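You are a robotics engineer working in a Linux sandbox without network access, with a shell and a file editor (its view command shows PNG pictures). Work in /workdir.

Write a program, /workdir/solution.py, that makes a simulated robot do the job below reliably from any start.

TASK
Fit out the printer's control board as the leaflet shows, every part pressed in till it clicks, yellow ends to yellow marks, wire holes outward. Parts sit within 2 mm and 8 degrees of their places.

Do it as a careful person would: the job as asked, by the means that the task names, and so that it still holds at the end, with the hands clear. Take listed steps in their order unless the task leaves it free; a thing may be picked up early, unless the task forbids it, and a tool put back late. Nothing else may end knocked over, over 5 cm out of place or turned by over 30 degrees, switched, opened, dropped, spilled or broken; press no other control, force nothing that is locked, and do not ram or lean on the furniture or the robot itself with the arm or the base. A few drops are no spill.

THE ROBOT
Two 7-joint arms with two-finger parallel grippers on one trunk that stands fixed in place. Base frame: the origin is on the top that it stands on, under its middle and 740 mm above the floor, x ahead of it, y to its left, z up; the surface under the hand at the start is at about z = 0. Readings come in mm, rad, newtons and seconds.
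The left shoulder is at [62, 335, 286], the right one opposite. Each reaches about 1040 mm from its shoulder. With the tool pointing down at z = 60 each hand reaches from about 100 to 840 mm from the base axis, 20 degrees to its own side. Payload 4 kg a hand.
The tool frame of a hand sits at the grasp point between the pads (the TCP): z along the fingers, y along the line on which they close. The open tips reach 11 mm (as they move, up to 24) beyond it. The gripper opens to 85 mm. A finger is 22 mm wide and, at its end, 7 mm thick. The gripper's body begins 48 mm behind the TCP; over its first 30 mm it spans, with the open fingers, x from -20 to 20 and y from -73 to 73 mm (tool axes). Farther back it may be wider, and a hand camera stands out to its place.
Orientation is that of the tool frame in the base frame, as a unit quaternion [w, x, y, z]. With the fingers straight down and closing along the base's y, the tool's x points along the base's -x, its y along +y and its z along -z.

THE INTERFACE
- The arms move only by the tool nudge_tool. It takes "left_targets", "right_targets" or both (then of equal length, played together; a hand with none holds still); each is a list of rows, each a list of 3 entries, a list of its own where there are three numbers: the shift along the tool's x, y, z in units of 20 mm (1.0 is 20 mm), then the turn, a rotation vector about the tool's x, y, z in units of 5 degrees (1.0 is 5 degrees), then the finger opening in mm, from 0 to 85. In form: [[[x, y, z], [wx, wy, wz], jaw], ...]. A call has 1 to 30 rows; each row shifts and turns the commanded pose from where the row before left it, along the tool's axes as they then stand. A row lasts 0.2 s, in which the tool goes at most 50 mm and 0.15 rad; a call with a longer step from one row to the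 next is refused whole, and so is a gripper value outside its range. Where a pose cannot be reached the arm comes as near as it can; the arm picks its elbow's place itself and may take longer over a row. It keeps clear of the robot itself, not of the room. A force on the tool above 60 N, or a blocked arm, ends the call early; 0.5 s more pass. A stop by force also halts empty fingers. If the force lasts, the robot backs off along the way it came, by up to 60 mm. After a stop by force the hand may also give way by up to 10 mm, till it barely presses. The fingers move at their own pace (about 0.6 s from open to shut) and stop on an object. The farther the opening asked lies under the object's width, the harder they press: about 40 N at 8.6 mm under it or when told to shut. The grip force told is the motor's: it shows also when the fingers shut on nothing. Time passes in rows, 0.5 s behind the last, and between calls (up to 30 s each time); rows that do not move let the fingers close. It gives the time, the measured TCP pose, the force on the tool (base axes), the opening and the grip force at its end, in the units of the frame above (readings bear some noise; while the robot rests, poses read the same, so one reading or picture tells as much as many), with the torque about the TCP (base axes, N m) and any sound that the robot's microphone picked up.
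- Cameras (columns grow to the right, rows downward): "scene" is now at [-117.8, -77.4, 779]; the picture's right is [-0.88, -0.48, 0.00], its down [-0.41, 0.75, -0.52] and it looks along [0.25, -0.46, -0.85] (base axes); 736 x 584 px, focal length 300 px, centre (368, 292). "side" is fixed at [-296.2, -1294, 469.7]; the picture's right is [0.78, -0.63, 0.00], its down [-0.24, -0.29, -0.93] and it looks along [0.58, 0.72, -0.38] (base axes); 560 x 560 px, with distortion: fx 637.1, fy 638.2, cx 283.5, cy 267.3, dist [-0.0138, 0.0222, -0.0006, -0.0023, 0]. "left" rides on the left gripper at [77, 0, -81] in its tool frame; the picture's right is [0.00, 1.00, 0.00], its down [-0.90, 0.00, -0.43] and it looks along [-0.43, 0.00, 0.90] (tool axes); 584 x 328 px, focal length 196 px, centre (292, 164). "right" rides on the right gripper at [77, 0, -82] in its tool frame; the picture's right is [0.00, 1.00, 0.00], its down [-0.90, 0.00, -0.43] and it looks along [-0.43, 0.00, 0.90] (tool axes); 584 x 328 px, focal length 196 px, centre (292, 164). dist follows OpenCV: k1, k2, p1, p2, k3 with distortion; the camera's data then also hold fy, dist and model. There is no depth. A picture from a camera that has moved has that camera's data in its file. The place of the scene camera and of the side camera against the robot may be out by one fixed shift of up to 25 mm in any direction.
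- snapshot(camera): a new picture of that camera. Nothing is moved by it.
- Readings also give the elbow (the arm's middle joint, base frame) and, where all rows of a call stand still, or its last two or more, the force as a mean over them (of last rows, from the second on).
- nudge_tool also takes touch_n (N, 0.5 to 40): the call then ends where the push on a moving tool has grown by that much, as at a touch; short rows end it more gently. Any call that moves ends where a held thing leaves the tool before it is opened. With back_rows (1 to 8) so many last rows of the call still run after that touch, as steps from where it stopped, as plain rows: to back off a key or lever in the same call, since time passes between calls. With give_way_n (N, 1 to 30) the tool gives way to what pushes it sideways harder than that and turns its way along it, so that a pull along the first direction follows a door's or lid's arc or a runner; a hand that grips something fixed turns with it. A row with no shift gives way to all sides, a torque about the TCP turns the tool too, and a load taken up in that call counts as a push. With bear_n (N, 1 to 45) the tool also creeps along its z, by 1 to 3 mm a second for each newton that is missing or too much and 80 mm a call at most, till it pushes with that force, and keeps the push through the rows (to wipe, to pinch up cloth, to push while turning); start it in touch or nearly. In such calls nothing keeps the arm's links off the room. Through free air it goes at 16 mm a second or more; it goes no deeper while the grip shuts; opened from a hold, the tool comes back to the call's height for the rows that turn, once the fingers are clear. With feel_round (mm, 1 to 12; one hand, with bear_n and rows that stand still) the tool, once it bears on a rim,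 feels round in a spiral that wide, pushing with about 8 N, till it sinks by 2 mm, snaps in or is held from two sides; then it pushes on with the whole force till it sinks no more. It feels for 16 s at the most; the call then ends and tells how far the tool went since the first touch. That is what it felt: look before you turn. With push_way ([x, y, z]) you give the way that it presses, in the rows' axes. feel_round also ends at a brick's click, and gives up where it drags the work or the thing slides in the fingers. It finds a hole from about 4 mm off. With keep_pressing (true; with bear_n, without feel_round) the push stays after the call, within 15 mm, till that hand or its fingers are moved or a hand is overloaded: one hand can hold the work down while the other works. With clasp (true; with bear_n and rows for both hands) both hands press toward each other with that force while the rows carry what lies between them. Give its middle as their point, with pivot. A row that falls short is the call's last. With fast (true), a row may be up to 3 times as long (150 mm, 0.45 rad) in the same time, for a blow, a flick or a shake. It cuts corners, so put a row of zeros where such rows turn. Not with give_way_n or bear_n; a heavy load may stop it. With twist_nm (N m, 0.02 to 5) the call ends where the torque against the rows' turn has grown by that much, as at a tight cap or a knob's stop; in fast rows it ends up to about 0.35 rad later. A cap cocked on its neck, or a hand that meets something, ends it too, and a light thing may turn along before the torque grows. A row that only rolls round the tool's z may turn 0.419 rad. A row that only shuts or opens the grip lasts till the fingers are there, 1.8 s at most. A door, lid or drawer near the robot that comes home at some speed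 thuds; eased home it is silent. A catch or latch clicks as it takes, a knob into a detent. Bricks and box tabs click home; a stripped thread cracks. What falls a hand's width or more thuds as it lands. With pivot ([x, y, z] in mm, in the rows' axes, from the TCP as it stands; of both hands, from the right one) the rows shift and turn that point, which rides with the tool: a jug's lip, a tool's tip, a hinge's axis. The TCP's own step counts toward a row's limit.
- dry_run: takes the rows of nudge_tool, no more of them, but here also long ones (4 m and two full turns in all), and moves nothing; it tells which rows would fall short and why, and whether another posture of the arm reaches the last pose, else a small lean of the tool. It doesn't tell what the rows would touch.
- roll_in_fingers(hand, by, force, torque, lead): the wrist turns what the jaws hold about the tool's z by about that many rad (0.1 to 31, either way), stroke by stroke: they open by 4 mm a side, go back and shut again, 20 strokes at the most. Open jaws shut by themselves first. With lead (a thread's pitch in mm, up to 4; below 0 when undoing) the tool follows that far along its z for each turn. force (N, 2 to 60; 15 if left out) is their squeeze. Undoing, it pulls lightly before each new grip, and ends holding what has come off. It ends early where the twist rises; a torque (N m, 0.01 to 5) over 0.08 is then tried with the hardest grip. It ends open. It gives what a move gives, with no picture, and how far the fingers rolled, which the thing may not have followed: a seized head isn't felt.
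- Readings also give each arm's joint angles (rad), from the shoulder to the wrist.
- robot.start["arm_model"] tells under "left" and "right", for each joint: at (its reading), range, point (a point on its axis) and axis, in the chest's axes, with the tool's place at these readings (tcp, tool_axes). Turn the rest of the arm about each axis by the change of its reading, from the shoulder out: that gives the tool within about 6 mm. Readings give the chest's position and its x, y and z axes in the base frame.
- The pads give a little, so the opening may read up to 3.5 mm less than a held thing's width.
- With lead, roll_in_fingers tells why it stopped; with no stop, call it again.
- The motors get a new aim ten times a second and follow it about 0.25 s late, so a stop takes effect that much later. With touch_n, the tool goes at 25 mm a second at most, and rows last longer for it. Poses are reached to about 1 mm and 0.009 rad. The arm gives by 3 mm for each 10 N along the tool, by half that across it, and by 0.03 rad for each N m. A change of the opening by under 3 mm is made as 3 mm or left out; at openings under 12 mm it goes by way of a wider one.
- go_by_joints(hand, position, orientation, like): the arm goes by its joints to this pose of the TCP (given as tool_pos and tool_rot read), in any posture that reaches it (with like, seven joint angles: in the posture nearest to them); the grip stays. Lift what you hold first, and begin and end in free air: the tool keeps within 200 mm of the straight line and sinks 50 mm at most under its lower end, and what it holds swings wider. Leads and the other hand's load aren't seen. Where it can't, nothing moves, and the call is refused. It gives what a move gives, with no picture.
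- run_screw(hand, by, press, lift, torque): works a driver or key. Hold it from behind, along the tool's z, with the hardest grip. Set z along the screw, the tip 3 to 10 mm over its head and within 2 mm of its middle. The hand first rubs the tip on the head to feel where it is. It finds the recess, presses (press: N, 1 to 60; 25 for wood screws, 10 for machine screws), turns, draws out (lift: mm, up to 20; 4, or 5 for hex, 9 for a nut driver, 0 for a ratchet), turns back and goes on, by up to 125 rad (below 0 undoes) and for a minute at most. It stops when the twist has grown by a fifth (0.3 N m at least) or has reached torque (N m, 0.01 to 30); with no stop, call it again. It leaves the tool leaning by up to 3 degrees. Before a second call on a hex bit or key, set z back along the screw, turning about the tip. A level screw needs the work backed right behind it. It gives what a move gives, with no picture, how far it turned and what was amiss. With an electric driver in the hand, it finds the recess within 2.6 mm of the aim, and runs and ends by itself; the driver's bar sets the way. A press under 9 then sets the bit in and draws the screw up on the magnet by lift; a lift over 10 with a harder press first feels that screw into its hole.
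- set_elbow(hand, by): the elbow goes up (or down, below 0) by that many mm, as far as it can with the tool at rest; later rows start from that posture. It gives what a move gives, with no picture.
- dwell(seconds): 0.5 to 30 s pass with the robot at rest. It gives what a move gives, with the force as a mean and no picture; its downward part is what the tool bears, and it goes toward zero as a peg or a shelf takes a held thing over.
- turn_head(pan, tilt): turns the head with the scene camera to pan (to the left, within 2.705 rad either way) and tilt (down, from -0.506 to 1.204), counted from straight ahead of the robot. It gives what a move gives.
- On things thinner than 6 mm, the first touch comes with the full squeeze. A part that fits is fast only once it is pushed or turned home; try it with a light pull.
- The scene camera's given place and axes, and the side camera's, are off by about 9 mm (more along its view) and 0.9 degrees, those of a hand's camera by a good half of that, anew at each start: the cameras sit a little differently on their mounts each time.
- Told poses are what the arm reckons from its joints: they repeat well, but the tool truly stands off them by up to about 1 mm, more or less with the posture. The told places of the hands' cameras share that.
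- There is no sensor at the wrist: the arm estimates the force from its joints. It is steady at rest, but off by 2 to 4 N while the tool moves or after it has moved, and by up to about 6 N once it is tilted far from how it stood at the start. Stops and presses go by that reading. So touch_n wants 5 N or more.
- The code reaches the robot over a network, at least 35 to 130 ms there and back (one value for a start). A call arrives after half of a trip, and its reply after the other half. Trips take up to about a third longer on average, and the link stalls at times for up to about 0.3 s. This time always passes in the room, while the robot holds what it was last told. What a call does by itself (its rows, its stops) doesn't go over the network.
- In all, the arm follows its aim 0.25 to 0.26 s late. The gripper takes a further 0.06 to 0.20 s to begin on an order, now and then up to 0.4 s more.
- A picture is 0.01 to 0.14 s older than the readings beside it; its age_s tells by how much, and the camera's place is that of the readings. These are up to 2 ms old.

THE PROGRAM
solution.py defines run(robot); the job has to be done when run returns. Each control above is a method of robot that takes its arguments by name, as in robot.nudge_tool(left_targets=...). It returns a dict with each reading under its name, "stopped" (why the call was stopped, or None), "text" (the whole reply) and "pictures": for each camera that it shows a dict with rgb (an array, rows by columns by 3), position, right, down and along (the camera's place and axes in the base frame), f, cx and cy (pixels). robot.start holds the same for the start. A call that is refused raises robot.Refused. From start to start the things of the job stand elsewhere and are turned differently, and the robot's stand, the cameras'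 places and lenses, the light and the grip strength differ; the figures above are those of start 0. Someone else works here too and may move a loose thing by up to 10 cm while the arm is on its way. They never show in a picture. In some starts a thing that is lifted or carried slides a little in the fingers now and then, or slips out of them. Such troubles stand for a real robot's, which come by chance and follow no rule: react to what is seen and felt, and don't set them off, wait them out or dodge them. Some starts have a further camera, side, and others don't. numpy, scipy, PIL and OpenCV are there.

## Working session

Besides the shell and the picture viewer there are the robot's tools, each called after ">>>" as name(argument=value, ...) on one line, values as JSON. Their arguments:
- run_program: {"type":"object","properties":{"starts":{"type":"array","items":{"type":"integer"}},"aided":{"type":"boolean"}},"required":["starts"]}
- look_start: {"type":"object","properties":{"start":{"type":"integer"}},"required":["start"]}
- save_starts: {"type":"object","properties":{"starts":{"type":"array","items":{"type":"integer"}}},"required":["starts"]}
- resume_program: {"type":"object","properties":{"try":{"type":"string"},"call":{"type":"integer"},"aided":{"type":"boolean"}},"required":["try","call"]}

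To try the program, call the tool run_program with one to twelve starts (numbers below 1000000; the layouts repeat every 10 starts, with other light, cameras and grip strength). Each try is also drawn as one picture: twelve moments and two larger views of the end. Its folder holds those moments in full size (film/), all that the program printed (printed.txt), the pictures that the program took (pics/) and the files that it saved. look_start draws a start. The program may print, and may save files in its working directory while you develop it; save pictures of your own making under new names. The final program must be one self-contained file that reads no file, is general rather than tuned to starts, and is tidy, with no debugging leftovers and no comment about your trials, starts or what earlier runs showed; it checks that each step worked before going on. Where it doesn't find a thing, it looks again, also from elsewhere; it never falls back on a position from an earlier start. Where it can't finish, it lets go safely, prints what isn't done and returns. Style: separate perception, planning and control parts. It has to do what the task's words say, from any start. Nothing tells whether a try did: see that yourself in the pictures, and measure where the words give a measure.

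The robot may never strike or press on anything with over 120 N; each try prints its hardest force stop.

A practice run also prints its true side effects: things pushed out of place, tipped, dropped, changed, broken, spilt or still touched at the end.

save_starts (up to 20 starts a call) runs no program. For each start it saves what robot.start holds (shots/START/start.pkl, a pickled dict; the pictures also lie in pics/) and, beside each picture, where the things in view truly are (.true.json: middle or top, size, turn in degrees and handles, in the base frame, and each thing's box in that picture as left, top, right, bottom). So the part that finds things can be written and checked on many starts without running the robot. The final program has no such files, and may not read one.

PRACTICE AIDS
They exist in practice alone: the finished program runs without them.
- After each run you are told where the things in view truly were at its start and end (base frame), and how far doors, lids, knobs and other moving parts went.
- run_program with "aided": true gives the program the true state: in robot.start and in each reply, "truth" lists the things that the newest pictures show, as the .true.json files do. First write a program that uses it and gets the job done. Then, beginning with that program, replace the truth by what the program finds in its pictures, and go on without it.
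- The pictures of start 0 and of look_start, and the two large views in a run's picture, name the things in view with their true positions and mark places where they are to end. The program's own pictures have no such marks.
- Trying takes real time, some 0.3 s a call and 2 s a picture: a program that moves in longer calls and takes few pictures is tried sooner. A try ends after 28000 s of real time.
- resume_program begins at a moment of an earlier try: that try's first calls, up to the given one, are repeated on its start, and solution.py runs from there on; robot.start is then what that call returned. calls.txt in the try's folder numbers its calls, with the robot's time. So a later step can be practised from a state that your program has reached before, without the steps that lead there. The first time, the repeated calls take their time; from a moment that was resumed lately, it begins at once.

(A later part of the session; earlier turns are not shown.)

```bash
cd /workdir; cat src/i_scout.py; cat dev/hook.py dev/extra.py dev/load.py
```

```text
# ======================================================================================
# Control: looking over the bench
# ======================================================================================

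STRIP = 200.0


class Scout:
    """Leads the hand cameras over the bench and keeps the account of what lies there."""

    def __init__(self, crew, bench, head_picture):
        self.crew, self.bench, self.top = crew, bench, TopMap()
        eye, along = np.array(head_picture['position']), np.array(head_picture['along'])
        self.middle = float(np.clip(eye[1] - along[1] * eye[2] / min(along[2], -0.3), -700, 700))
        self.main = 'right' if self.middle < 0 else 'left'
        self.lost_at, self.blind = [], set()

    def survey(self):
        """Finds the board, the holders, the furniture and the parts that show from above."""
        hand, bench, strips = self.main, self.bench, {}
        self.crew.arms[hand].open_to(85)
        ways = np.sign(self.middle - self.crew.arms[hand].tool[1, 3]) * np.array([-2, -1, 0, 1, 2, 3, 4, 5, -3, -4, -5])
        for count, y in enumerate(self.middle + STRIP * ways):
            strips[y] = self._overhead(hand, 240, y, 330) if abs(y) < 1050 else None
            if count >= 4 and strips[y] or count == 4:
                bench.board = find_board([view for view in strips.values() if view])
                if bench.board is not None:
                    break
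        else:
            raise Trouble('the board was not found')
        self.middle = bench.board[1, 3]
        for y in np.r_[min(strips) - STRIP * np.arange(1, 4), max(strips) + STRIP * np.arange(1, 4)]:
            if abs(y - self.middle) < WORK_SPAN + 40:
                strips[y] = self._overhead(hand, 240, y, 330)
        if not self.calibrate(hand):
            raise Trouble(f'the {hand} camera could not be brought over the board')
        views = [self.crew.arms[hand].camera.revised(view) for view in strips.values() if view]
        bench.holders, bench.furniture = find_holders(views), Solids()
        for view in views:
            self.note(view)
        bench.furniture = self.top.furniture(replace(bench, parts=[part for part in bench.parts if part.long]).clutter())
        bench.parts = [part for part in bench.parts if self._in_work_area(part.centre)]

    def calibrate(self, hand):
        """Finds out, from views of the board, how a hand's camera sits on its mount. Tells whether that is known."""
        bench, camera = self.bench, self.crew.arms[hand].camera
        if camera.calibrated or hand in self.blind:
            return camera.calibrated
        first = not self.crew.arms[other_hand(hand)].camera.calibrated
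        views = list(itertools.islice(self._views(hand, bench.board[:3, 3], 175, WIDE_RAYS, by_turn=True), 6))
        if len(views) < 2:
            self.blind.add(hand)
            return False
        for _ in range(4):
            before = camera.mount
            camera.mount, board, camera.blur = calibrate(bench.board_shape(), views, bench.board, 20 if first else 1)
            bench.board = board if first else bench.board
            views = [camera.revised(view) for view in views]
            if max(apart(before, camera.mount)) < 1:
                break
        camera.calibrated = True
        return True

    def _overhead(self, hand, x, y, height):
        arm = self.crew.arms[hand]
        for tool in itertools.islice(overhead_poses(self.crew.motion(hand, True), arm.camera.mount, arm.tool, x, y, height), 3):
            with contextlib.suppress(NoWay):
                self.crew.go(hand, tool)
                return self.crew.look(hand)
        return None

    def _views(self, hand, target, depth, rays, part=None, by_turn=False):
        """Views of a point from ever new sides; of a part whose pose is known, toward its telling side."""
        arm = self.crew.arms[hand]
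        arm.open_to(85)
        vantages = Vantages(self.crew.motion(hand, True), arm.camera.mount,
                            self.bench.clutter(part) + self.bench.furniture, target, depth, rays)
        for _ in range(14):
            facing = part.pose[:3, 0 if part.kind in TERMINALS else 2] if part and part.kind else None
            tool = vantages.next(arm.tool, by_turn, facing)
            if tool is None:
                return
            try:
                self.crew.go(hand, tool)
            except NoWay:
                vantages.taken.pop()
            else:
                yield self.crew.look(hand)

    def _any_views(self, target, depth, rays, part=None):
        """Views by the main hand, and where that has none by the other."""
        for hand in (self.main, other_hand(self.main)):
            if self.calibrate(hand):
                yield from self._views(hand, target, depth, rays, part)

    def _in_work_area(self, point):
        return (OPEN_ZONE[0] - 30 < point[0] < 560 and abs(point[1] - self.middle) < WORK_SPAN + 40
                and self.bench.furniture.clearance(np.r_[point, 0])[()] > -5)

    def _trued_up(self, view, point):
        place = apply(inverse(self.bench.board), point) * (1, 1, 0)
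        return trued_up(view, self.bench.board_shape(), self.bench.board, place)

    def note(self, view, strays=False):
        """Enters the parts that a view shows anew and strikes out those that are gone.

        Gives the view's blobs; with `strays` also those on the board, which are not entered.
        """
        bench, bare = self.bench, bare_top(view)
        self.top.add(view, bare)
        bench.spots = self.top.spots(self.middle)
        eye = view.camera[:3, 3]
        blobs = find_blobs(view, bare, bench.holders, bench.board_shape(), bench.board, strays)
        blobs = [blob for blob in blobs if self._in_work_area(blob.pose[:3, 3]) and unit(eye - blob.pose[:3, 3])[2] > 0.5]
        plain = bare | is_pink(view.rgb)
        for part in bench.loose():
            corners = part.solids().corners()
            mask = cover(view, corners)
            own = [blob for blob in blobs if blob.share_in(mask) > 0.3]
            if not own and view.shows(corners.reshape(-1, 3)).all() and plain[mask].mean() > 0.95:
                self.lose(part)
                continue
            nearest = min(own, key=lambda blob: np.linalg.norm(blob.pose[:3, 3] - part.centre), default=None)
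            if nearest and not part.kind and not part.checked and nearest.whole and nearest.distance < part.distance - 20:
                part.take(nearest)
        self._enter([blob for blob in blobs if blob.pose[2, 3] < BOARD_HEIGHT], view)
        return blobs

    def _enter(self, blobs, view):
        known = cover(view, [corners for part in self.bench.loose() for corners in part.solids().corners()], 3)
        self.bench.parts += [Part().take(blob) for blob in blobs if blob.share_in(known) < 0.3]

    def lose(self, part):
        if part in self.bench.parts:
            self.bench.parts.remove(part)
            self.lost_at.append(part.centre)

    def inspect(self, part):
        """Reads the kind and pose of a part, and of those close to it, from near by."""
        part.forget()
        bench, seen, part.checked = self.bench, [], False
        stray = bench.beside_board(part.centre, 0) and not part.long
        rays = WIDE_RAYS + ((-0.45, -0.35), (0.45, -0.35)) if part.long else NEAR_RAYS
        for view in self._any_views(part.centre, 165 if part.long else 105, rays, part):
            seen.append(self.note(self._trued_up(view, part.centre) if stray else view, stray))
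            if part not in bench.parts:
                return
            if len(seen) in (3, 5, 7) and (self._read(part, seen) or len(seen) == (7 if part.kind else 5)):
                break
        else:
            self._read(part, seen)
        part.checked = True
        if part.kind is None and (part.centre[2] > BOARD_HEIGHT or len(self._blobs_of(part, seen)) < 2):
            bench.parts.remove(part)
        for other in bench.loose():
            if other in bench.parts and not other.kind and not other.checked and other.solids().clearance(np.r_[part.centre, 0], 99)[()] < 45:
                other.checked = self._read(other, seen)

    @staticmethod
    def _blobs_of(part, seen):
        def off(blob):
            sight = unit(blob.pose[:3, 3] - blob.view.camera[:3, 3])
            return np.linalg.norm(np.cross(blob.pose[:3, 3] - part.centre, sight))
        nearest = [min(blobs, key=off) for blobs in seen if blobs]
        return sorted((blob for blob in nearest if off(blob) < (70 if part.long else 18)), key=lambda blob: not blob.whole)

    def _read(self, part, seen):
        """Sets the part's kind and pose if the views allow; tells whether they leave no doubt."""
        bench, blobs = self.bench, self._blobs_of(part, seen)
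        if len(blobs) < 2:
            return False
        likeness = {kind: np.mean([blob.likeness(kind) for blob in blobs]) for kind in KINDS}
        small = [kind for kind in KINDS if kind is not BRIDGE]
        kinds = [kind for kind in small if likeness[kind] > max(0.4, max(map(likeness.get, small)) - 0.25)]
        if likeness[BRIDGE] > 0.4 and max(blob.size[1] for blob in blobs) > LONGEST_SMALL_PART:
            kinds = [BRIDGE]
        if not kinds:
            return False
        leaning = bool(bench.clutter(part).clearance(np.r_[crossing(blobs), 0])[()] < 15) and not part.long
        levels = [0.0] + [HOLDER.high[0, 2], BOARD_HEIGHT + PLATE.high[0, 2], BOARD_HEIGHT] * leaning
        readings = recognise(blobs, kinds, levels, leaning, bench.scenery(part))
        if readings[0].explained < GOOD_READING and not leaning and not part.long:
            readings = sorted(readings + recognise(blobs, kinds, levels, True, bench.scenery(part)), key=lambda reading: reading.cost)
        best = readings[0]
        if best.explained < FAIR_READING:
            return False
        part.kind, part.pose, part.likeness = best.kind, best.pose, likeness
        alike, sure = [best.pose], best.explained > GOOD_READING and len(blobs) > 2
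        if best.kind in TERMINALS:
            alike.append(best.pose @ turn(EZ, 180))
            evidence = sum(hole_evidence(best.kind, best.pose, blob.view) for blob in blobs)
            part.pose, sure = alike[evidence < 0], sure and abs(evidence) > 0.8
        rivals = [r for r in readings if r.kind is not best.kind or not any(same_pose(best.kind, r.pose, at) for at in alike)]
        part.sure = sure and all(r.cost > 1.04 * best.cost for r in rivals)
        bench.parts = [other for other in bench.parts if other is part or other.seat or not part.fills_place_of(other)]
        return part.sure

    def find(self, kind):
        """A loose part of this kind whose pose is known; failing that, an unread one that looks like it."""
        searches = self._searches(kind)
        for _ in range(90):
            ready = [part for part in self.bench.loose() if part.checked and part.kind is kind]
            likely = [part for part in self.bench.loose() if not part.checked and (
                part.kind is kind if part.kind else part.likeness[kind] > max(0.45, max(part.likeness.values()) - 0.2))]
            unread = [part for part in self.bench.loose() if not part.kind and not part.long
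                      and part.likeness[kind] > max(0.75, max(part.likeness.values()) - 0.1)
                      and sum(move is None or move.rough for move in part.failures) < 3]
            least = min((len(part.failures) for part in likely), default=np.inf)
            if any(len(part.failures) <= least + 1 for part in ready):
                return min(reversed(ready), key=lambda part: len(part.failures))
            if likely:
                self.inspect(max(likely, key=lambda part: part.likeness[kind] - len(part.failures)))
            elif unread:
                return unread[0]
            elif not next(searches, False):
                break
        raise NotFound(f'no {kind.name} was found')

    def _searches(self, kind):
        """Ever wider looks for a part that is missing."""
        while self.lost_at:
            point = np.r_[self.lost_at.pop()[:2], 10]
            for view in itertools.islice(self._any_views(point, 220, WIDE_RAYS), 2):
                self.note(view)
                yield True
            if self.bench.beside_board(point, 40):
                yield from self._search_board(kind)
        yield from self._search_gaps()
        for part in self.bench.loose():
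            part.distance = np.inf
        for y in self.middle + 150 * np.array([0, -1, -2, -3, 1, 2, 3]):
            view = self._overhead(self.main, 220, y, 250)
            if view:
                self.note(view)
                yield True
        yield from self._search_board(kind)
        yield from self._search_edges()
        for part in sorted(self.bench.loose(), key=lambda part: -part.likeness[kind] - 0.5 * (part.kind is None))[:4]:
            self.inspect(part)
            yield True

    def _search_gaps(self):
        """Looks where the top has not been seen bare."""
        tried = [arm.chain.column[0] for arm in self.crew.arms.values()] + [HEAD_POST[0]]
        for _ in range(10):
            cells = self.top.unexplained(self.middle, self.bench.clutter() + self.bench.furniture)
            cells = cells[ball_gaps(np.c_[cells, np.zeros(len(cells))][:, None], np.array(tried)) > 8]
            if not len(cells):
                return
            tried.append(np.r_[cells[np.abs(cells[:, 1] - self.middle).argmin()], 30])
            for view in itertools.islice(self._any_views(tried[-1][:3], 190, WIDE_RAYS), 1):
                self.note(view)
                yield True

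    def _search_board(self, kind):
        """Looks for a part that lies on the board."""
        for y in (-50, 50):
            middle = apply(self.bench.board, (0, y, 0))
            for view in itertools.islice(self._any_views(middle, 150, WIDE_RAYS), 2):
                view = self._trued_up(view, middle)
                self._enter([blob for blob in self.note(view, True) if blob.likeness(kind) > 0.65], view)
                yield True

    def _search_edges(self):
        """Looks round the board from near by."""
        for x, y in ((-85, -70), (-85, 70), (0, 120), (85, 70), (85, -70), (0, -120)):
            target = apply(self.bench.board, (x, y, 8 - BOARD_HEIGHT))
            for view in itertools.islice(self._any_views(target, 140, WIDE_RAYS), 2):
                self.note(view)
                yield True

    def check_seats(self, parts):
        """Looks whether these parts sit rightly in their seats; one that doesn't counts as loose again."""
        middle = np.mean([part.centre for part in parts], axis=0)
        spread = max(np.linalg.norm(part.centre - middle) + part.kind.body.radius for part in parts)
        views = list(itertools.islice(self._any_views(middle, 95 + 0.7 * spread, WIDE_RAYS, parts[0]), 2))
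        for part in parts:
            part.checked = True
            if not self._sits(part, views):
                near = itertools.islice(self._any_views(part.centre, 165 if part.long else 100, NEAR_RAYS, part), 3)
                if not self._sits(part, list(near), True):
                    print(f'{part.seat.label}: the {part.kind.name} does not sit rightly')
                    part.forget()

    def _sits(self, part, views, if_unclear=False):
        views = [self._trued_up(view, part.centre) for view in views if view.shows(part.centre[None]).all()]
        if not views:
            return if_unclear
        planned, others = read_in_seat(part.kind, part.pose, views, self.bench.scenery(part))
        off = [r for r in others if not same_pose(part.kind, r.pose, part.pose, 1.8, 7)]
        if part.kind in TERMINALS:
            off = [r for r in off if r.pose[:3, 0] @ part.pose[:3, 0] > 0]
            if sum(hole_evidence(part.kind, part.pose, view) for view in views) < (-0.8 if if_unclear else 0.5):
                return False
        if if_unclear:
            return planned.explained > 0.15 and all(r.cost > 0.8 * planned.cost for r in off)
        return planned.explained > FAIR_READING and all(r.cost > 0.92 * planned.cost for r in off)
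import time,sys,traceback,builtins,resource
exec(open('/workdir/dev/store.py').read())
np.set_printoptions(precision=1,suppress=True,linewidth=200)
_F=open('log.txt','w');_T0=time.time();_S={'v':0,'d':0,'calls':0,'truth':None,'t':0}
DEG=np.r_[1,1,1,57.3,57.3,57.3]
def L(*a): builtins.print(*a,file=_F,flush=True)
def print(*a):
    L('!!!',*a);_S['n']=_S.get('n',0)+1
    if str(a[0]).startswith(('Not fit','All parts','Stopped','real','Traceback')) or 'Error' in str(a[0]): builtins.print(*[str(x)[-400:] for x in a],flush=True)
def D(name,o):
    _S['d']+=1;n=f'd{_S["d"]:03d}_{name}';dump(n+'.pkl',o);return n
def _vn(v):
    e=_RGB.get(id(v.rgb));return e[0] if e else -1
def _who():
    f=sys._getframe(2);o=[]
    while f and len(o)<2:
        n=f.f_code.co_name
        if n not in('g','look','_look','run_rows','follow','line','_call','w','_go_by_joints','_travel','go','_go'): o.append(n)
        f=f.f_back
    return '<'.join(o)
def _truth(p):
    if not _S['truth']: return ''
    t=min(_S['truth'],key=lambda t:np.linalg.norm(np.array(t['centre'])-p));return f"TRUE {t['name']} d{np.array(t['centre'])-p} yaw{t.get('yaw')} tilt{t.get('tilt')}"
class _Robot:
    def __init__(s,r): s.r=r;s.start=r.start;s.Refused=r.Refused
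    def __getattr__(s,name):
        def g(**kw):
            _S['calls']+=1
            try: r=getattr(s.r,name)(**kw)
            except s.r.Refused as e: L('    REFUSED',name,str(e)[:200]);raise
            if name=='snapshot': _S['truth']=r.get('truth');_S['pic']=r['pictures'][kw['camera']]['rgb'];return r
            h=kw.get('hand') or ('left' if 'left_targets' in kw else 'right');rows=kw.get(h+'_targets',[]);_S['t']=r['t']
            opt={k:v for k,v in kw.items() if k in('touch_n','bear_n','feel_round')}
            odd={k:v for k,v in r.items() if k not in('pictures','text','truth','t','stopped','stops so far') and not k.startswith(('left','right','chest','head'))}
            L(f'    #{_S["calls"]} {r["t"]:.0f} {name[:2]}{len(rows) or ""} {h[0]}',np.array(r[h+'_tool_pos']),'F',np.array(r[h+'_wrist_force']),'g',r[h+'_finger_gap'],opt or '',r['stopped'] or '',odd or '',_who())
            return r
        return g
def wrap(owner,name,after):
    f=owner[name] if isinstance(owner,dict) else getattr(owner,name)
    def w(*a,**k):
        t=time.process_time();r=f(*a,**k);after(r,time.process_time()-t,*a,**k);return r
    if isinstance(owner,dict): owner[name]=w
    else: setattr(owner,name,w)
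def _look(v,t,arm,balls):
    _S['v']+=1;_RGB[id(v.rgb)]=(_S['v'],weakref.ref(v.rgb));tag=_who()
    pickle.dump({**v.__dict__,'rgb':cv2.imencode('.png',_S['pic'])[1],'grey':arm.camera.grey,'free':np.packbits(v.free>0),'truth':_S['truth'],'tag':tag},open(f'v{_S["v"]:03d}.pkl','wb'))
    L(f'   view {_S["v"]} {tag}')
wrap(Arm,'look',_look)
G=globals()
wrap(G,'calibrate',lambda r,t,*a:L('  CAL',D('cal',(a,r)),untwist(inverse(CAMERA_MOUNT)@r[0])*DEG,'board',untwist(r[1])*DEG,r[2],f'{t:.1f}s'))
def _rec(R,t,blobs,kinds,levels,leaning,scenery):
    c=apply(R[0].pose,R[0].kind.middle)
    L('  REC',D('rec',((blobs,kinds,levels,leaning,scenery),R)),[_vn(b.view) for b in blobs],'lean'*leaning,c,'up',R[0].pose[2,:3],[(r.kind.name[:8],round(float(r.explained),2),round(r.cost)) for r in R],f'{t:.1f}s',_truth(c))
wrap(G,'recognise',_rec)
def _con(r,t,kind,at,v,scenery):
    c=apply(r.pose,kind.middle);L('  CONF',D('conf',((kind,at,v,scenery),r)),_vn(v),c-apply(at,kind.middle),f'{apart(at,r.pose)[1]:.1f}deg expl {r.explained:.2f}',_truth(c))
wrap(G,'confirm',_con)
def _hand(r,t,kind,handle,held,v):
    d=np.r_[apply(r.pose,kind.middle)-apply(held,kind.middle),untwist(r.pose@inverse(held))[3:]]*DEG
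    L('  HAND',D('hand',((kind,handle,held,v),r)),_vn(v),d,f'expl {r.explained:.2f} {t:.1f}s',_truth(apply(v.tool@held,kind.middle)))
wrap(G,'read_in_hand',_hand)
def _seat(r,t,kind,goal,V,scenery):
    p,O=r;L('  SEAT',D('seat',((kind,goal,V,scenery),r)),kind.name[:8],[_vn(v) for v in V],f'expl {p.explained:.2f}',[(*np.round(apart(goal@shift(kind.middle),o.pose@shift(kind.middle)),1).tolist(),round(float(o.cost/p.cost),2)) for o in O],f'{t:.1f}s',_truth(apply(goal,kind.middle)))
wrap(G,'read_in_seat',_seat)
wrap(G,'hole_evidence',lambda r,t,k,at,v:L('   HOLES',_vn(v),round(r,2)))
wrap(G,'locate_board',lambda r,t,s,b,v,p:L('  BOARD',_vn(v),untwist(inverse(b@shift(p))@r@shift(p))*DEG,f'{t:.1f}s'))
def _mv(m,t,P):
    n=D('plan',(P.bench,P.motions,P.hand_costs,P.part,P.seat,m))
    if m is None: return L(' MOVE none',n,P.kind.name,P.part.centre,f'{t:.1f}s')
    L(' MOVE',n,P.seat.label,P.kind.name,P.part.centre,m.hand,f'h{P.kind.handles.index(m.grasp.handle)} tilt {tilt_of(m.start@m.grasp.tool):.0f}>{tilt_of(m.end@m.grasp.tool):.0f} cost {m.cost:.1f}',np.array(m.grasp.margins),'SEAT' if m.seat else m.end[:2,3],f'{t:.1f}s','pad',apply(inverse(m.grasp.tool),m.grasp.handle.middle))
wrap(MovePlanner,'next_move',_mv);wrap(MovePlanner,'move_aside',_mv)
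def _plan(r,t,m,tool,q,goal):
    if r is None: L('  NOWAY',D('way',(m,tool,q,goal)),f'{t:.1f}s')
wrap(Motion,'plan',_plan)
def _sur(r,t,s):
    L(' SURVEY',D('sur',(s.bench,s.top)),[h[:2,3] for h in s.bench.holders])
    for p in s.bench.parts: k=max(p.likeness,key=p.likeness.get);L('     ',p.centre,p.size,k.name,round(p.likeness[k],2))
wrap(Scout,'survey',_sur)
wrap(Scout,'lose',lambda r,t,s,p:L('  LOST',p.centre))
_press=Arm.press
def press(s,*a,**k):
    t0=s.tool;r=_press(s,*a,**k);L('  PRESS',s.tool[:3,3]-t0[:3,3],f'{apart(t0,s.tool)[1]:.1f}deg',r.get('heard'),r['stopped']);return r
Arm.press=press
if os.path.exists('/workdir/dev/extra.py'): exec(open('/workdir/dev/extra.py').read())
_run=run
def run(robot):
    try: _run(_Robot(robot))
    except Exception: print(traceback.format_exc()[-900:])
    print(f'real {_S.get("n",1)-1} troubles {time.time()-_T0:.0f}s cpu {time.process_time():.0f}s sim {_S["t"]:.0f}s views {_S["v"]} calls {_S["calls"]} mem {resource.getrusage(0).ru_maxrss//1024}')
wrap(FineHandling,'_offset',lambda r,t,s,g:L('   depth',np.round(r[1],1),'at',untwist(inverse(g)@s.arm.tool@s.held)*DEG))
_rel=Handling._release
def _r(s,o,about=None):
    if about is not None: L('   final',untwist(inverse(about)@s.arm.tool@s.held)*DEG,'open',o)
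    _rel(s,o,about)
Handling._release=_r
wrap(G,'way_up',lambda r,t,*a:len(r)>1 and L('   WAYUP',r[0],f'{t:.1f}s'))
def _sh(m,t,P):
    n=D('shift',(P.bench,P.motions,P.hand_costs,P.part,m))
    if m is None: return L(' MOVE rough none',n,P.part.name,P.part.centre,f'{t:.1f}s')
    L(' MOVE rough',n,P.part.name,P.part.centre,m.hand,f'tilt {tilt_of(m.start@m.grasp.tool):.0f} w {m.grasp.handle.width:.1f} cost {m.cost:.1f}',m.end[:2,3],f'{t:.1f}s',_truth(P.part.centre))
wrap(ShiftPlanner,'next_move',_sh)
LIMIT=3300
_nm=Job._next_move
def _n(s,seat):
    if time.time()-_T0>LIMIT: raise RuntimeError('time limit')
    if s.spent[seat]>13: s.spent[seat]=99
    try: _nm(s,seat)
    except (ValueError,cv2.error): print(traceback.format_exc()[-900:]);raise
Job._next_move=_n
_gj=Arm._go_by_joints
def _g(s,q):
    q0=s.joints;n=_S['calls'];r=_gj(s,q)
    if _S['calls']>n+1 or np.abs(s.joints-q).max()>0.45: L('    JOINTS',s.hand,'refused' if _S['calls']>n+1 else 'other',q0.round(2).tolist(),q.round(2).tolist(),s.joints.round(2).tolist(),s.gap)
    return r
Arm._go_by_joints=_g
import os
os.environ["OMP_NUM_THREADS"]=os.environ["OPENBLAS_NUM_THREADS"]="1"
"""executes the src files in one namespace (development)"""
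import glob,pickle,os,time
def _load(g,upto='z'):
    for f in sorted(glob.glob('/workdir/src/*.py')):
        if os.path.basename(f)[0]<=upto: exec(compile(open(f).read(),f,'exec'),g)
_load(globals())
np.set_printoptions(precision=2,suppress=True,linewidth=170)
_a=np.radians(25.5)
NOM=pose(np.array([[0,1,0],[-np.cos(_a),0,-np.sin(_a)],[-np.sin(_a),0,np.cos(_a)]]).T,(77,0,-81.5))
def shots(run,tags=None):
    D=[pickle.load(open(f,'rb')) for f in sorted(glob.glob(f'/workdir/runs/{run}*/shot*.pkl'))]
    return [d for d in D if tags is None or d['tag'] in tags.split(',')]
def told(d):
    u,_,v=np.linalg.svd(np.c_[d['right'],d['down'],d['along']]); return pose(u@v,d['position'])
def mkview(d,corr=np.eye(4),blur=.6,grey=None):
    rgb=d['rgb'].astype('f')
    if grey is None:
        hsv=cv2.cvtColor(d['rgb'],cv2.COLOR_RGB2HSV)[:190]; m=(hsv[...,1]<45)&(hsv[...,2]>60)&(hsv[...,2]<170)
        grey=np.median(rgb[:190][m],0)
    free=np.ones(rgb.shape[:2],'f');free[190:]=0
    T=told(d)
    return View(rgb/np.float32(grey),T@corr,d['f'],np.array([d['cx']-.5,d['cy']-.5]),blur,T@inverse(NOM),d['state'][d['hand']+'_finger_gap'],d['hand'],free)
def show(cs,out,scale=4,cols=2,size=None):
    ims=[]
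    for c in cs:
        im=np.hstack([c.image,c.drawn,1+c.left*c.trust[...,None]*1.5]);s=scale if size is None else size/c.image.shape[0]
        ims.append(cv2.resize((np.clip(im/2.2,0,1)**.8*255).astype('u1')[...,::-1],None,fx=s,fy=s,interpolation=cv2.INTER_CUBIC))
    tile(ims,out,cols)
def tile(ims,out,cols):
    h=max(i.shape[0] for i in ims);w=max(i.shape[1] for i in ims);rows=(len(ims)+cols-1)//cols
    M=np.zeros((rows*h,cols*w,3),np.uint8)
    for k,i in enumerate(ims): M[k//cols*h:k//cols*h+i.shape[0],k%cols*w:k%cols*w+i.shape[1]]=i
    cv2.imwrite('/workdir/pics/'+out,M)
exec(open('/workdir/dev/store.py').read())
DEG=np.r_[1,1,1,57.3,57.3,57.3]
def pic(v): return (np.clip(v.rgb/2.2,0,1)**.8*255).astype('u1')[...,::-1]
def rundir(r): 
    a=str(r).split('.');return glob.glob(f'/workdir/runs/{int(a[0]):03d}_start'+(a[1] if a[1:] else '*'))[0]
def dd(r,n): return undump(glob.glob(f"{rundir(r)}/d{int(n):03d}_*.pkl")[0])
```

```bash
cd /workdir; cat src/g_moves.py
```

```text
# ======================================================================================
# Planning: moves that take a part from where it lies to its seat
# ======================================================================================

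PICK_OPENING, NARROW_OPENING, RELEASE_OPENING = 6.0, 2.5, 2.5
EXTRA_MOVE = 3.0
YAWS = np.array([turn(EZ, a) for a in range(0, 360, 15)])


@dataclass(eq=False)
class Part:
    """A part on the bench. Till it is read from near by it has no kind: it is the blob seen from `distance`.

    It is `checked` once it has been looked at for its own sake where it is now, and `sure` if that left no doubt.
    """
    pose: np.ndarray = None
    size: np.ndarray = None
    likeness: dict = None
    distance: float = np.inf
    kind: Kind = None
    seat: Seat = None
    checked: bool = False
    sure: bool = False
    failures: list = field(default_factory=list)

    def take(self, blob):
        self.pose, self.size, self.kind, self.distance = blob.pose, blob.size, None, blob.distance
        self.likeness = {kind: blob.likeness(kind) for kind in KINDS}
        return self

    def forget(self):
        """Keeps only that something lies here."""
        if self.kind:
            (x, y), size, angle = cv2.minAreaRect(self.hull[:, :2].astype(np.float32))
            z = 9 if self.centre[2] < BOARD_HEIGHT else self.centre[2]
            self.pose, self.size = shift(x, y, z) @ turn(EZ, angle + 90 * (size[0] > size[1])), np.sort(size)
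            self.likeness = {kind: float(kind is self.kind) for kind in KINDS}
        self.kind, self.seat, self.distance, self.checked, self.sure = None, None, np.inf, False, False

    @property
    def name(self):
        return self.kind.name if self.kind else 'unread part'

    @property
    def hull(self):
        if self.kind:
            return apply(self.pose, self.kind.hull)
        return apply(self.pose, np.where(CORNER_BITS, np.r_[self.size / 2, 3], np.r_[-self.size / 2, -9]))

    @property
    def centre(self):
        return apply(self.pose, self.kind.middle) if self.kind else self.pose[:3, 3]

    @property
    def long(self):
        return self.kind is BRIDGE if self.kind else self.size[1] > LONGEST_SMALL_PART

    def fills_place_of(self, other):
        """Whether another entry can only be this part once more."""
        if self.long and other.long:
            return np.linalg.norm(self.centre - other.centre) < 90
        return not other.long and self.solids().clearance(np.r_[other.centre, 0] - [(0, 0, 0, 0), (0, 0, 5, 0)]).min() < 0

    def solids(self):
        if self.kind is None:
            half = self.size / 2 + 3
            return Solids.block((*-half, -9), (*half, 31 if self.long else 15), self.pose)
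        if self.seat or self.long:
            return Solids.of(self.kind.body, self.pose)
        return Solids.block(self.kind.shape.outline[0] - 0.7, self.kind.shape.outline[-1] + 0.7, self.pose)


@dataclass
class Bench:
    """All that is known of the bench: tall furniture, the board, the holders, the parts and bare spots."""
    furniture: Solids
    board: np.ndarray = None
    holders: list = field(default_factory=list)
    parts: list = field(default_factory=list)
    spots: np.ndarray = None

    def loose(self):
        return [part for part in self.parts if not part.seat]

    def seated(self):
        return [part for part in self.parts if part.seat]

    def is_filled(self, seat):
        return any(part.seat is seat for part in self.parts)

    def clutter(self, without=None):
        groups = [part.solids() for part in self.parts if part is not without] + [Solids.of(HOLDER, at) for at in self.holders]
        if self.board is not None:
            groups += [Solids.of(PLATE, self.board), Solids.of(BOARD, self.board)]
        return Solids(item for solids in groups for item in solids.items)

    def board_shape(self, without=None):
        return board_with(tuple(part.seat for part in self.seated() if part is not without))

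    def backdrops(self, kind):
        """Grounds to show a held part against, as (points, what to keep off): the pink holders for a pale part, else bare top."""
        top = np.c_[self.spots, np.zeros(len(self.spots))], self.clutter() + self.furniture
        if not kind.pale or not self.holders:
            return [top]
        points = np.vstack([apply(at, [(0, y, HOLDER.high[0, 2]) for y in (-30, 0, 30)]) for at in self.holders])
        return [(points, replace(self, holders=[]).clutter()), top]

    def beside_board(self, point, distance):
        return bool(Solids.of(PLATE, self.board).clearance(np.r_[point[:2], 0, 0], 999)[()] < distance)

    def scenery(self, part):
        """What has to be drawn behind a part that lies on the board or close to it."""
        return [(PLATE, self.board), (self.board_shape(part), self.board)] * self.beside_board(part.centre, 30)


@dataclass
class Move:
    """One pick and place: the part goes from `start` to `end`, into the seat if one is given."""
    hand: str
    grasp: Grasp
    start: np.ndarray
    end: np.ndarray
    cost: float
    seat: Seat = None
    opening: float = PICK_OPENING
    rough: bool = False


def bench_top(at):
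    """The top near a pose. The finger tips may come closer to it than to other things."""
    return Solids.block((-160, -160, -30), (160, 160, -1.1), shift(at[0, 3], at[1, 3], 0))


def hover_over(tools):
    return shift(0, 0, 4) @ tools @ shift(0, 0, -32)


def way_up(part, clutter):
    """Shifts, one after the other, that lift a lying part without catching it under something."""
    points = np.vstack([part.hull, part.solids().corners().reshape(-1, 3)]) if part.long else part.hull
    near = clutter.near(part.centre, np.linalg.norm(points - part.centre, axis=1).max() + 45)

    def depth(aside):
        way = np.vstack([np.linspace((0, 0, 0), aside, 12), aside + np.arange(1, 35)[:, None] * EZ])
        return np.maximum(0.6 - near.clearance(np.c_[points, np.zeros(len(points))] + np.c_[way, np.zeros(len(way))][:, None]).min(1), 0).sum()
    sides = [np.zeros(3)] + [turn(EZ, a)[:3, 0] * mm + (0, 0, 1.5) for mm in (5, 10, 16) for a in range(0, 360, 45)]
    aside = min(sides, key=lambda side: depth(side) + 0.3 * np.linalg.norm(side))
    return [aside] * bool(aside.any()) + [45 * EZ]


def has_room(tool, gap, clutter, margin=0.0):
    """Whether the hand fits at a pose, and on its way back from there."""
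    tools = np.array([blend(tool, hover_over(tool), share) for share in (0, 0.2, 0.4)])
    return bool(clutter.clearance(placed(hand_balls(gap), tools)).min() > margin)


def release_opening(tool, width, clutter):
    """How far each finger may open in a seat."""
    return next((opening for opening in (6.0, 5.0, 4.0) if has_room(tool, width + 2 * opening, clutter, 1.8)), RELEASE_OPENING)


def body_balls(gap):
    balls = hand_balls(gap)
    return balls[balls[:, 3] > 0]


def clears_top(tool, gap):
    balls = placed(body_balls(gap), tool)
    return (balls[:, 2] - balls[:, 3]).min() > 3


def both_ways(found):
    return [grasp for one in found for grasp in (one, one.flipped())]


@functools.lru_cache(maxsize=None)
def turnovers(kind, first, second):
    """Grasps that take a part from one of its rests to another, on the open bench."""
    rests = kind.steady_rests[first], kind.steady_rests[second]
    found = grasps(kind, [(rest, bench_top(rest), PICK_OPENING) for rest in rests])
    return [g for g in both_ways(found) if all(clears_top(rest @ g.tool, g.handle.width + 12) for rest in rests)]


class Planner:
    """Judges holds on one part, and spots for it."""

    def __init__(self, bench, motions, hand_costs, part):
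        self.bench, self.motions, self.hand_costs = bench, motions, hand_costs
        self.part, self.kind, self.clutter = part, part.kind, bench.clutter(without=part)
        self.posts = np.vstack([HEAD_POST] + [motion.chain.column for motion in motions.values()])

    def strain(self, hand, tools, gap):
        """For tool poses, a cost that grows as the hand gets cramped; infinite where it doesn't fit."""
        motion, out = self.motions[hand], np.full(len(tools), np.inf)
        slack = np.minimum(motion.chain.wrist_slack(tools), motion.chain.wrist_slack(hover_over(tools)))
        keep = np.flatnonzero(slack > 0)
        if len(keep):
            body = body_balls(gap)
            balls = np.concatenate([placed(body, tools[keep]), placed(body[body[:, 3] > 10], hover_over(tools[keep]))], 1)
            low = np.minimum(self.clutter.clearance(balls, 12).min(1), (balls[..., 2] - balls[..., 3]).min(1))
            tall = np.minimum(self.bench.furniture.clearance(balls).min(1), ball_gaps(balls, motion.other))
            tall = np.minimum(tall, ball_gaps(balls, motion.chain.column))
            cost = sum(np.maximum(1 - room / ample, 0) ** 2 for room, ample in ((low, 8), (tall, 35), (slack[keep], 30)))
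            out[keep] = np.where((low > 1.5) & (tall > 7), 2 * cost, np.inf)
        return out

    def effort(self, hand, tool):
        """A cost for the arm's posture at a grasp and over it; infinite where it has none."""
        there = self.motions[hand].awkwardness(tool)
        return there if np.isinf(there) else (there + self.motions[hand].awkwardness(hover_over(tool))) / 3

    def _own_cost(self, hand, grasp):
        """A grasp's cost, raised where one like it has failed on this part."""
        like = [move for move in self.part.failures if move and move.hand == hand and apart(move.grasp.tool, grasp.tool)[1] < 14]
        return grasp.cost + self.hand_costs[hand] + 1.5 * len(like)

    def _spots(self):
        """Bare points with room round them, from the board outward."""
        spots = np.c_[self.bench.spots, np.zeros((len(self.bench.spots), 2))]
        room = (self.clutter + self.bench.furniture).clearance(spots + (0, 0, 8, 0), 150)
        spots = spots[(room > (30 if self.part.long else 40)) & (ball_gaps(spots[:, None], self.posts) > 55), :3]
        return spots[np.argsort(np.linalg.norm(spots - self.bench.board[:3, 3], axis=1))]

    def _places(self, hand, grasp, rest, balls):
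        """Poses on the open bench at which a hand can let go of the part, and their costs. `rest` is one over the origin."""
        spots = self._spots[self.motions[hand].chain.in_range(self._spots)]
        if not len(spots):
            return np.zeros((0, 4, 4)), np.zeros(0)
        poses = np.concatenate([shift(spot) @ YAWS @ rest for spot in spots[np.unique(np.geomspace(1, len(spots), 36).astype(int) - 1)]])
        balls = placed(balls, poses)
        room = np.minimum((self.clutter + self.bench.furniture).clearance(balls).min(1), ball_gaps(balls, self.posts) - 10)
        cost = np.where(room > 14, np.linalg.norm(poses[:, :2, 3] - self.bench.board[:2, 3], axis=1) / 500, np.inf)
        cost += self.strain(hand, poses @ grasp.tool, grasp.handle.width + 2 * PICK_OPENING)
        return poses[np.isfinite(cost)], cost[np.isfinite(cost)]


class ShiftPlanner(Planner):
    """Finds a rough hold on a small part that offers no clean grasp, or is hard to read, and an open spot to take it to."""

    HOLDS = np.array(list(itertools.product(range(-60, 61, 10), (-7, 0, 7), (1.2, 3, 5, 8))))
    TOOLS = np.array([tool_pointing(0, lean) @ shift(across, 0, deep) for lean, across, deep in HOLDS])
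    COSTS = (HOLDS[:, 0] / 50) ** 2 + np.abs(HOLDS[:, 1]) / 10 + 4 / HOLDS[:, 2]

    def _holds(self, opening):
        """Rated (cost, hand, grasp) with the fingers round the part, closing in any level direction."""
        part, rated = self.part, []
        middle = apply(part.pose, part.kind.weight_at) if part.kind else part.centre - 4 * EZ
        near = self.clutter.near(middle, 120)
        for yaw in YAWS:
            extent = (part.hull - middle) @ yaw[:3, 1]
            width = np.ptp(extent)
            tools = shift(middle) @ yaw @ shift(0, extent.min() + width / 2, 0) @ self.TOOLS @ shift(0, 0, -tip_reach(0.7 * width))
            costs = np.where(placed(finger_balls(0.7 * width), tools)[..., 2].min(1) > 0.7, self.COSTS + width / 10, np.inf)
            keep = np.flatnonzero(np.isfinite(costs))
            if len(keep):
                balls = np.concatenate([placed(finger_balls(gap), tools[keep]) for gap in (width + 2 * opening, 0.85 * width)]
                                       + [placed(finger_balls(width + 2 * opening), hover_over(tools[keep]) @ shift(0, 0, 20))], 1)
                costs[keep] += margin_cost(near.clearance(balls, 4).min(1))
            for hand in HANDS:
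                total = costs.copy()
                total[np.isfinite(costs)] += self.strain(hand, tools[np.isfinite(costs)], width + 2 * opening)
                found = [Grasp(Handle(1, (0, 0, 0), (0, width, 0)), inverse(part.pose) @ tools[i], total[i])
                         for i in np.argsort(total)[:16:3] if np.isfinite(total[i])]
                rated += [(self._own_cost(hand, grasp), hand, grasp) for grasp in found]
        return sorted(rated, key=lambda hold: hold[0])

    def next_move(self):
        part, best = self.part, None
        rest = shift(-part.centre[0], -part.centre[1], -part.hull[:, 2].min()) @ part.pose
        for opening in (PICK_OPENING, NARROW_OPENING):
            for cost, hand, grasp in self._holds(opening):
                if best and cost > best.cost - 1.5:
                    break
                cost += self.effort(hand, part.pose @ grasp.tool)
                if np.isinf(cost):
                    continue
                lifted = shift(0, 0, max(0, 1 - placed(finger_balls(0.7 * grasp.handle.width), rest @ grasp.tool)[:, 2].min())) @ rest
                poses, costs = self._places(hand, grasp, lifted, np.array([(*apply(inverse(part.pose), part.centre), 18)]))
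                for i in np.argsort(costs)[:6]:
                    total = cost + costs[i] + self.effort(hand, poses[i] @ grasp.tool)
                    if total < (best.cost if best else np.inf):
                        best = Move(hand, grasp, part.pose, poses[i], total, None, opening, True)
            if best:
                break
        return best


class MovePlanner(Planner):
    """Finds the next move of a part that has been read: into its seat, or to a spot where it can be taken better."""

    def __init__(self, bench, motions, hand_costs, part, seat):
        super().__init__(bench, motions, hand_costs, part)
        self.seat, self.goals = seat, [bench.board @ seat.pose @ turn(EZ, a) for a in (0, 180)[:1 + self.kind.reversible]]

    def _rate(self, hand, found, at, opening):
        tools = np.array([at @ grasp.tool for grasp in found]).reshape(-1, 4, 4)
        widths = np.array([grasp.handle.width for grasp in found])
        costs = np.zeros(len(found))
        for width in set(widths):
            costs[widths == width] = self.strain(hand, tools[widths == width], width + 2 * opening)
        return costs

    def _options(self, found, ends, hands=HANDS, count=5):
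        """The best few (cost, hand, grasp) that fit at all the ends (pose, opening)."""
        rated = []
        for hand in hands:
            costs = np.array([self._own_cost(hand, grasp) for grasp in found]) + sum(self._rate(hand, found, *end) for end in ends)
            rated += [(cost, hand, grasp) for cost, grasp in zip(costs, found) if np.isfinite(cost)]
        rated.sort(key=lambda option: option[0])
        best = []
        for cost, hand, grasp in rated:
            if len(best) == count and cost > best[-1][0] - 0.3:
                break
            cost += sum(self.effort(hand, at @ grasp.tool) for at, _ in ends)
            if np.isfinite(cost):
                best = sorted(best + [(cost, hand, grasp)], key=lambda option: option[0])[:count]
        return best

    def _here(self, opening):
        return self.part.pose, self.clutter + bench_top(self.part.pose), opening

    def _direct(self, opening):
        moves = []
        for goal in self.goals:
            found = both_ways(grasps(self.kind, [self._here(opening), (goal, self.clutter, RELEASE_OPENING)], seating=True))
            for cost, hand, grasp in self._options(found, [(self.part.pose, opening), (goal, RELEASE_OPENING)], count=1):
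                moves.append(Move(hand, grasp, self.part.pose, goal, cost, self.seat, opening))
        return min(moves, key=lambda move: move.cost, default=None)

    def _onward(self):
        """For each steady rest the best ways on from it: (cost to the end, hand, grasp)."""
        rests = self.kind.steady_rests
        ways = [[] for _ in rests]
        for rest, out in zip(rests, ways):
            for goal in self.goals:
                found = grasps(self.kind, [(rest, bench_top(rest), PICK_OPENING), (goal, self.clutter, RELEASE_OPENING)], seating=True)
                found = [g for g in both_ways(found) if clears_top(rest @ g.tool, g.handle.width + 12)]
                for hand in HANDS:
                    out += self._options(found, [(goal, RELEASE_OPENING)], [hand], 3)
        finish = [min(out, key=lambda way: way[0], default=None) for out in ways]
        for first, second in itertools.product(range(len(rests)), repeat=2):
            if finish[second]:
                cost, hand, _ = finish[second]
                ways[first] += [(cost + EXTRA_MOVE + g.cost, hand, g) for g in turnovers(self.kind, first, second)[:3]]
        return [sorted(out, key=lambda way: way[0])[:7] for out in ways]

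    def _set_down(self, hand, grasp, rest, ways):
        """The best (cost, pose) for laying the part down so that one of the ways on can follow."""
        poses, cost = self._places(hand, grasp, rest, self.kind.balls())
        if not len(poses):
            return None
        best = None
        for onward, next_hand, next_grasp in ways:
            if best and onward + cost.min() > best[0] - 0.2:
                break
            total = cost + onward + sum(self.strain(next_hand, turned @ next_grasp.tool, next_grasp.handle.width + 12) / 2
                                        for turned in (poses @ shift(-3, -3, 0), poses @ shift(3, 3, 0)))
            for i in np.argsort(total)[:10]:
                least = best[0] - 0.1 if best else np.inf
                if total[i] < least:
                    total[i] += self.effort(hand, poses[i] @ grasp.tool) + self.effort(next_hand, poses[i] @ next_grasp.tool)
                if total[i] < least:
                    best = total[i], poses[i]
        return best

    def _staged(self, opening, to_beat):
        firsts, best = [], None
        for rest, ways in zip(self.kind.steady_rests, self._onward):
            if ways and EXTRA_MOVE + ways[0][0] < to_beat:
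                found = both_ways(grasps(self.kind, [self._here(opening), (rest, bench_top(rest), PICK_OPENING)]))
                found = [g for g in found if clears_top(rest @ g.tool, g.handle.width + 12)]
                for hand in HANDS:
                    firsts += [(EXTRA_MOVE + cost, hand, grasp, rest, ways)
                               for cost, _, grasp in self._options(found, [(self.part.pose, opening)], [hand], 2)]
        for cost, hand, grasp, rest, ways in sorted(firsts, key=lambda first: first[0] + first[4][0][0]):
            if cost + ways[0][0] > (best.cost - 0.6 if best else to_beat):
                break
            place = self._set_down(hand, grasp, rest, ways)
            if place and cost + place[0] < (best.cost if best else to_beat):
                best = Move(hand, grasp, self.part.pose, place[1], cost + place[0], None, opening)
        return best

    def move_aside(self):
        """A move that takes the part out of another's way."""
        return self._staged(PICK_OPENING, np.inf) or self._staged(NARROW_OPENING, np.inf)

    def next_move(self):
        """A part that doesn't lie flat on the bench is laid down there first, where its pose can be read finely."""
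        flat = resting(self.kind, self.part.pose, [0.0, HOLDER.high[0, 2]], 2) is not None
        for opening in (PICK_OPENING, NARROW_OPENING):
            direct = self._direct(opening)
            if direct and not flat:
                direct.cost += 2 * EXTRA_MOVE
            if direct and direct.cost < EXTRA_MOVE + 1:
                return direct
            move = self._staged(opening, direct.cost if direct else np.inf) or direct
            if move:
                return move
        return None
```

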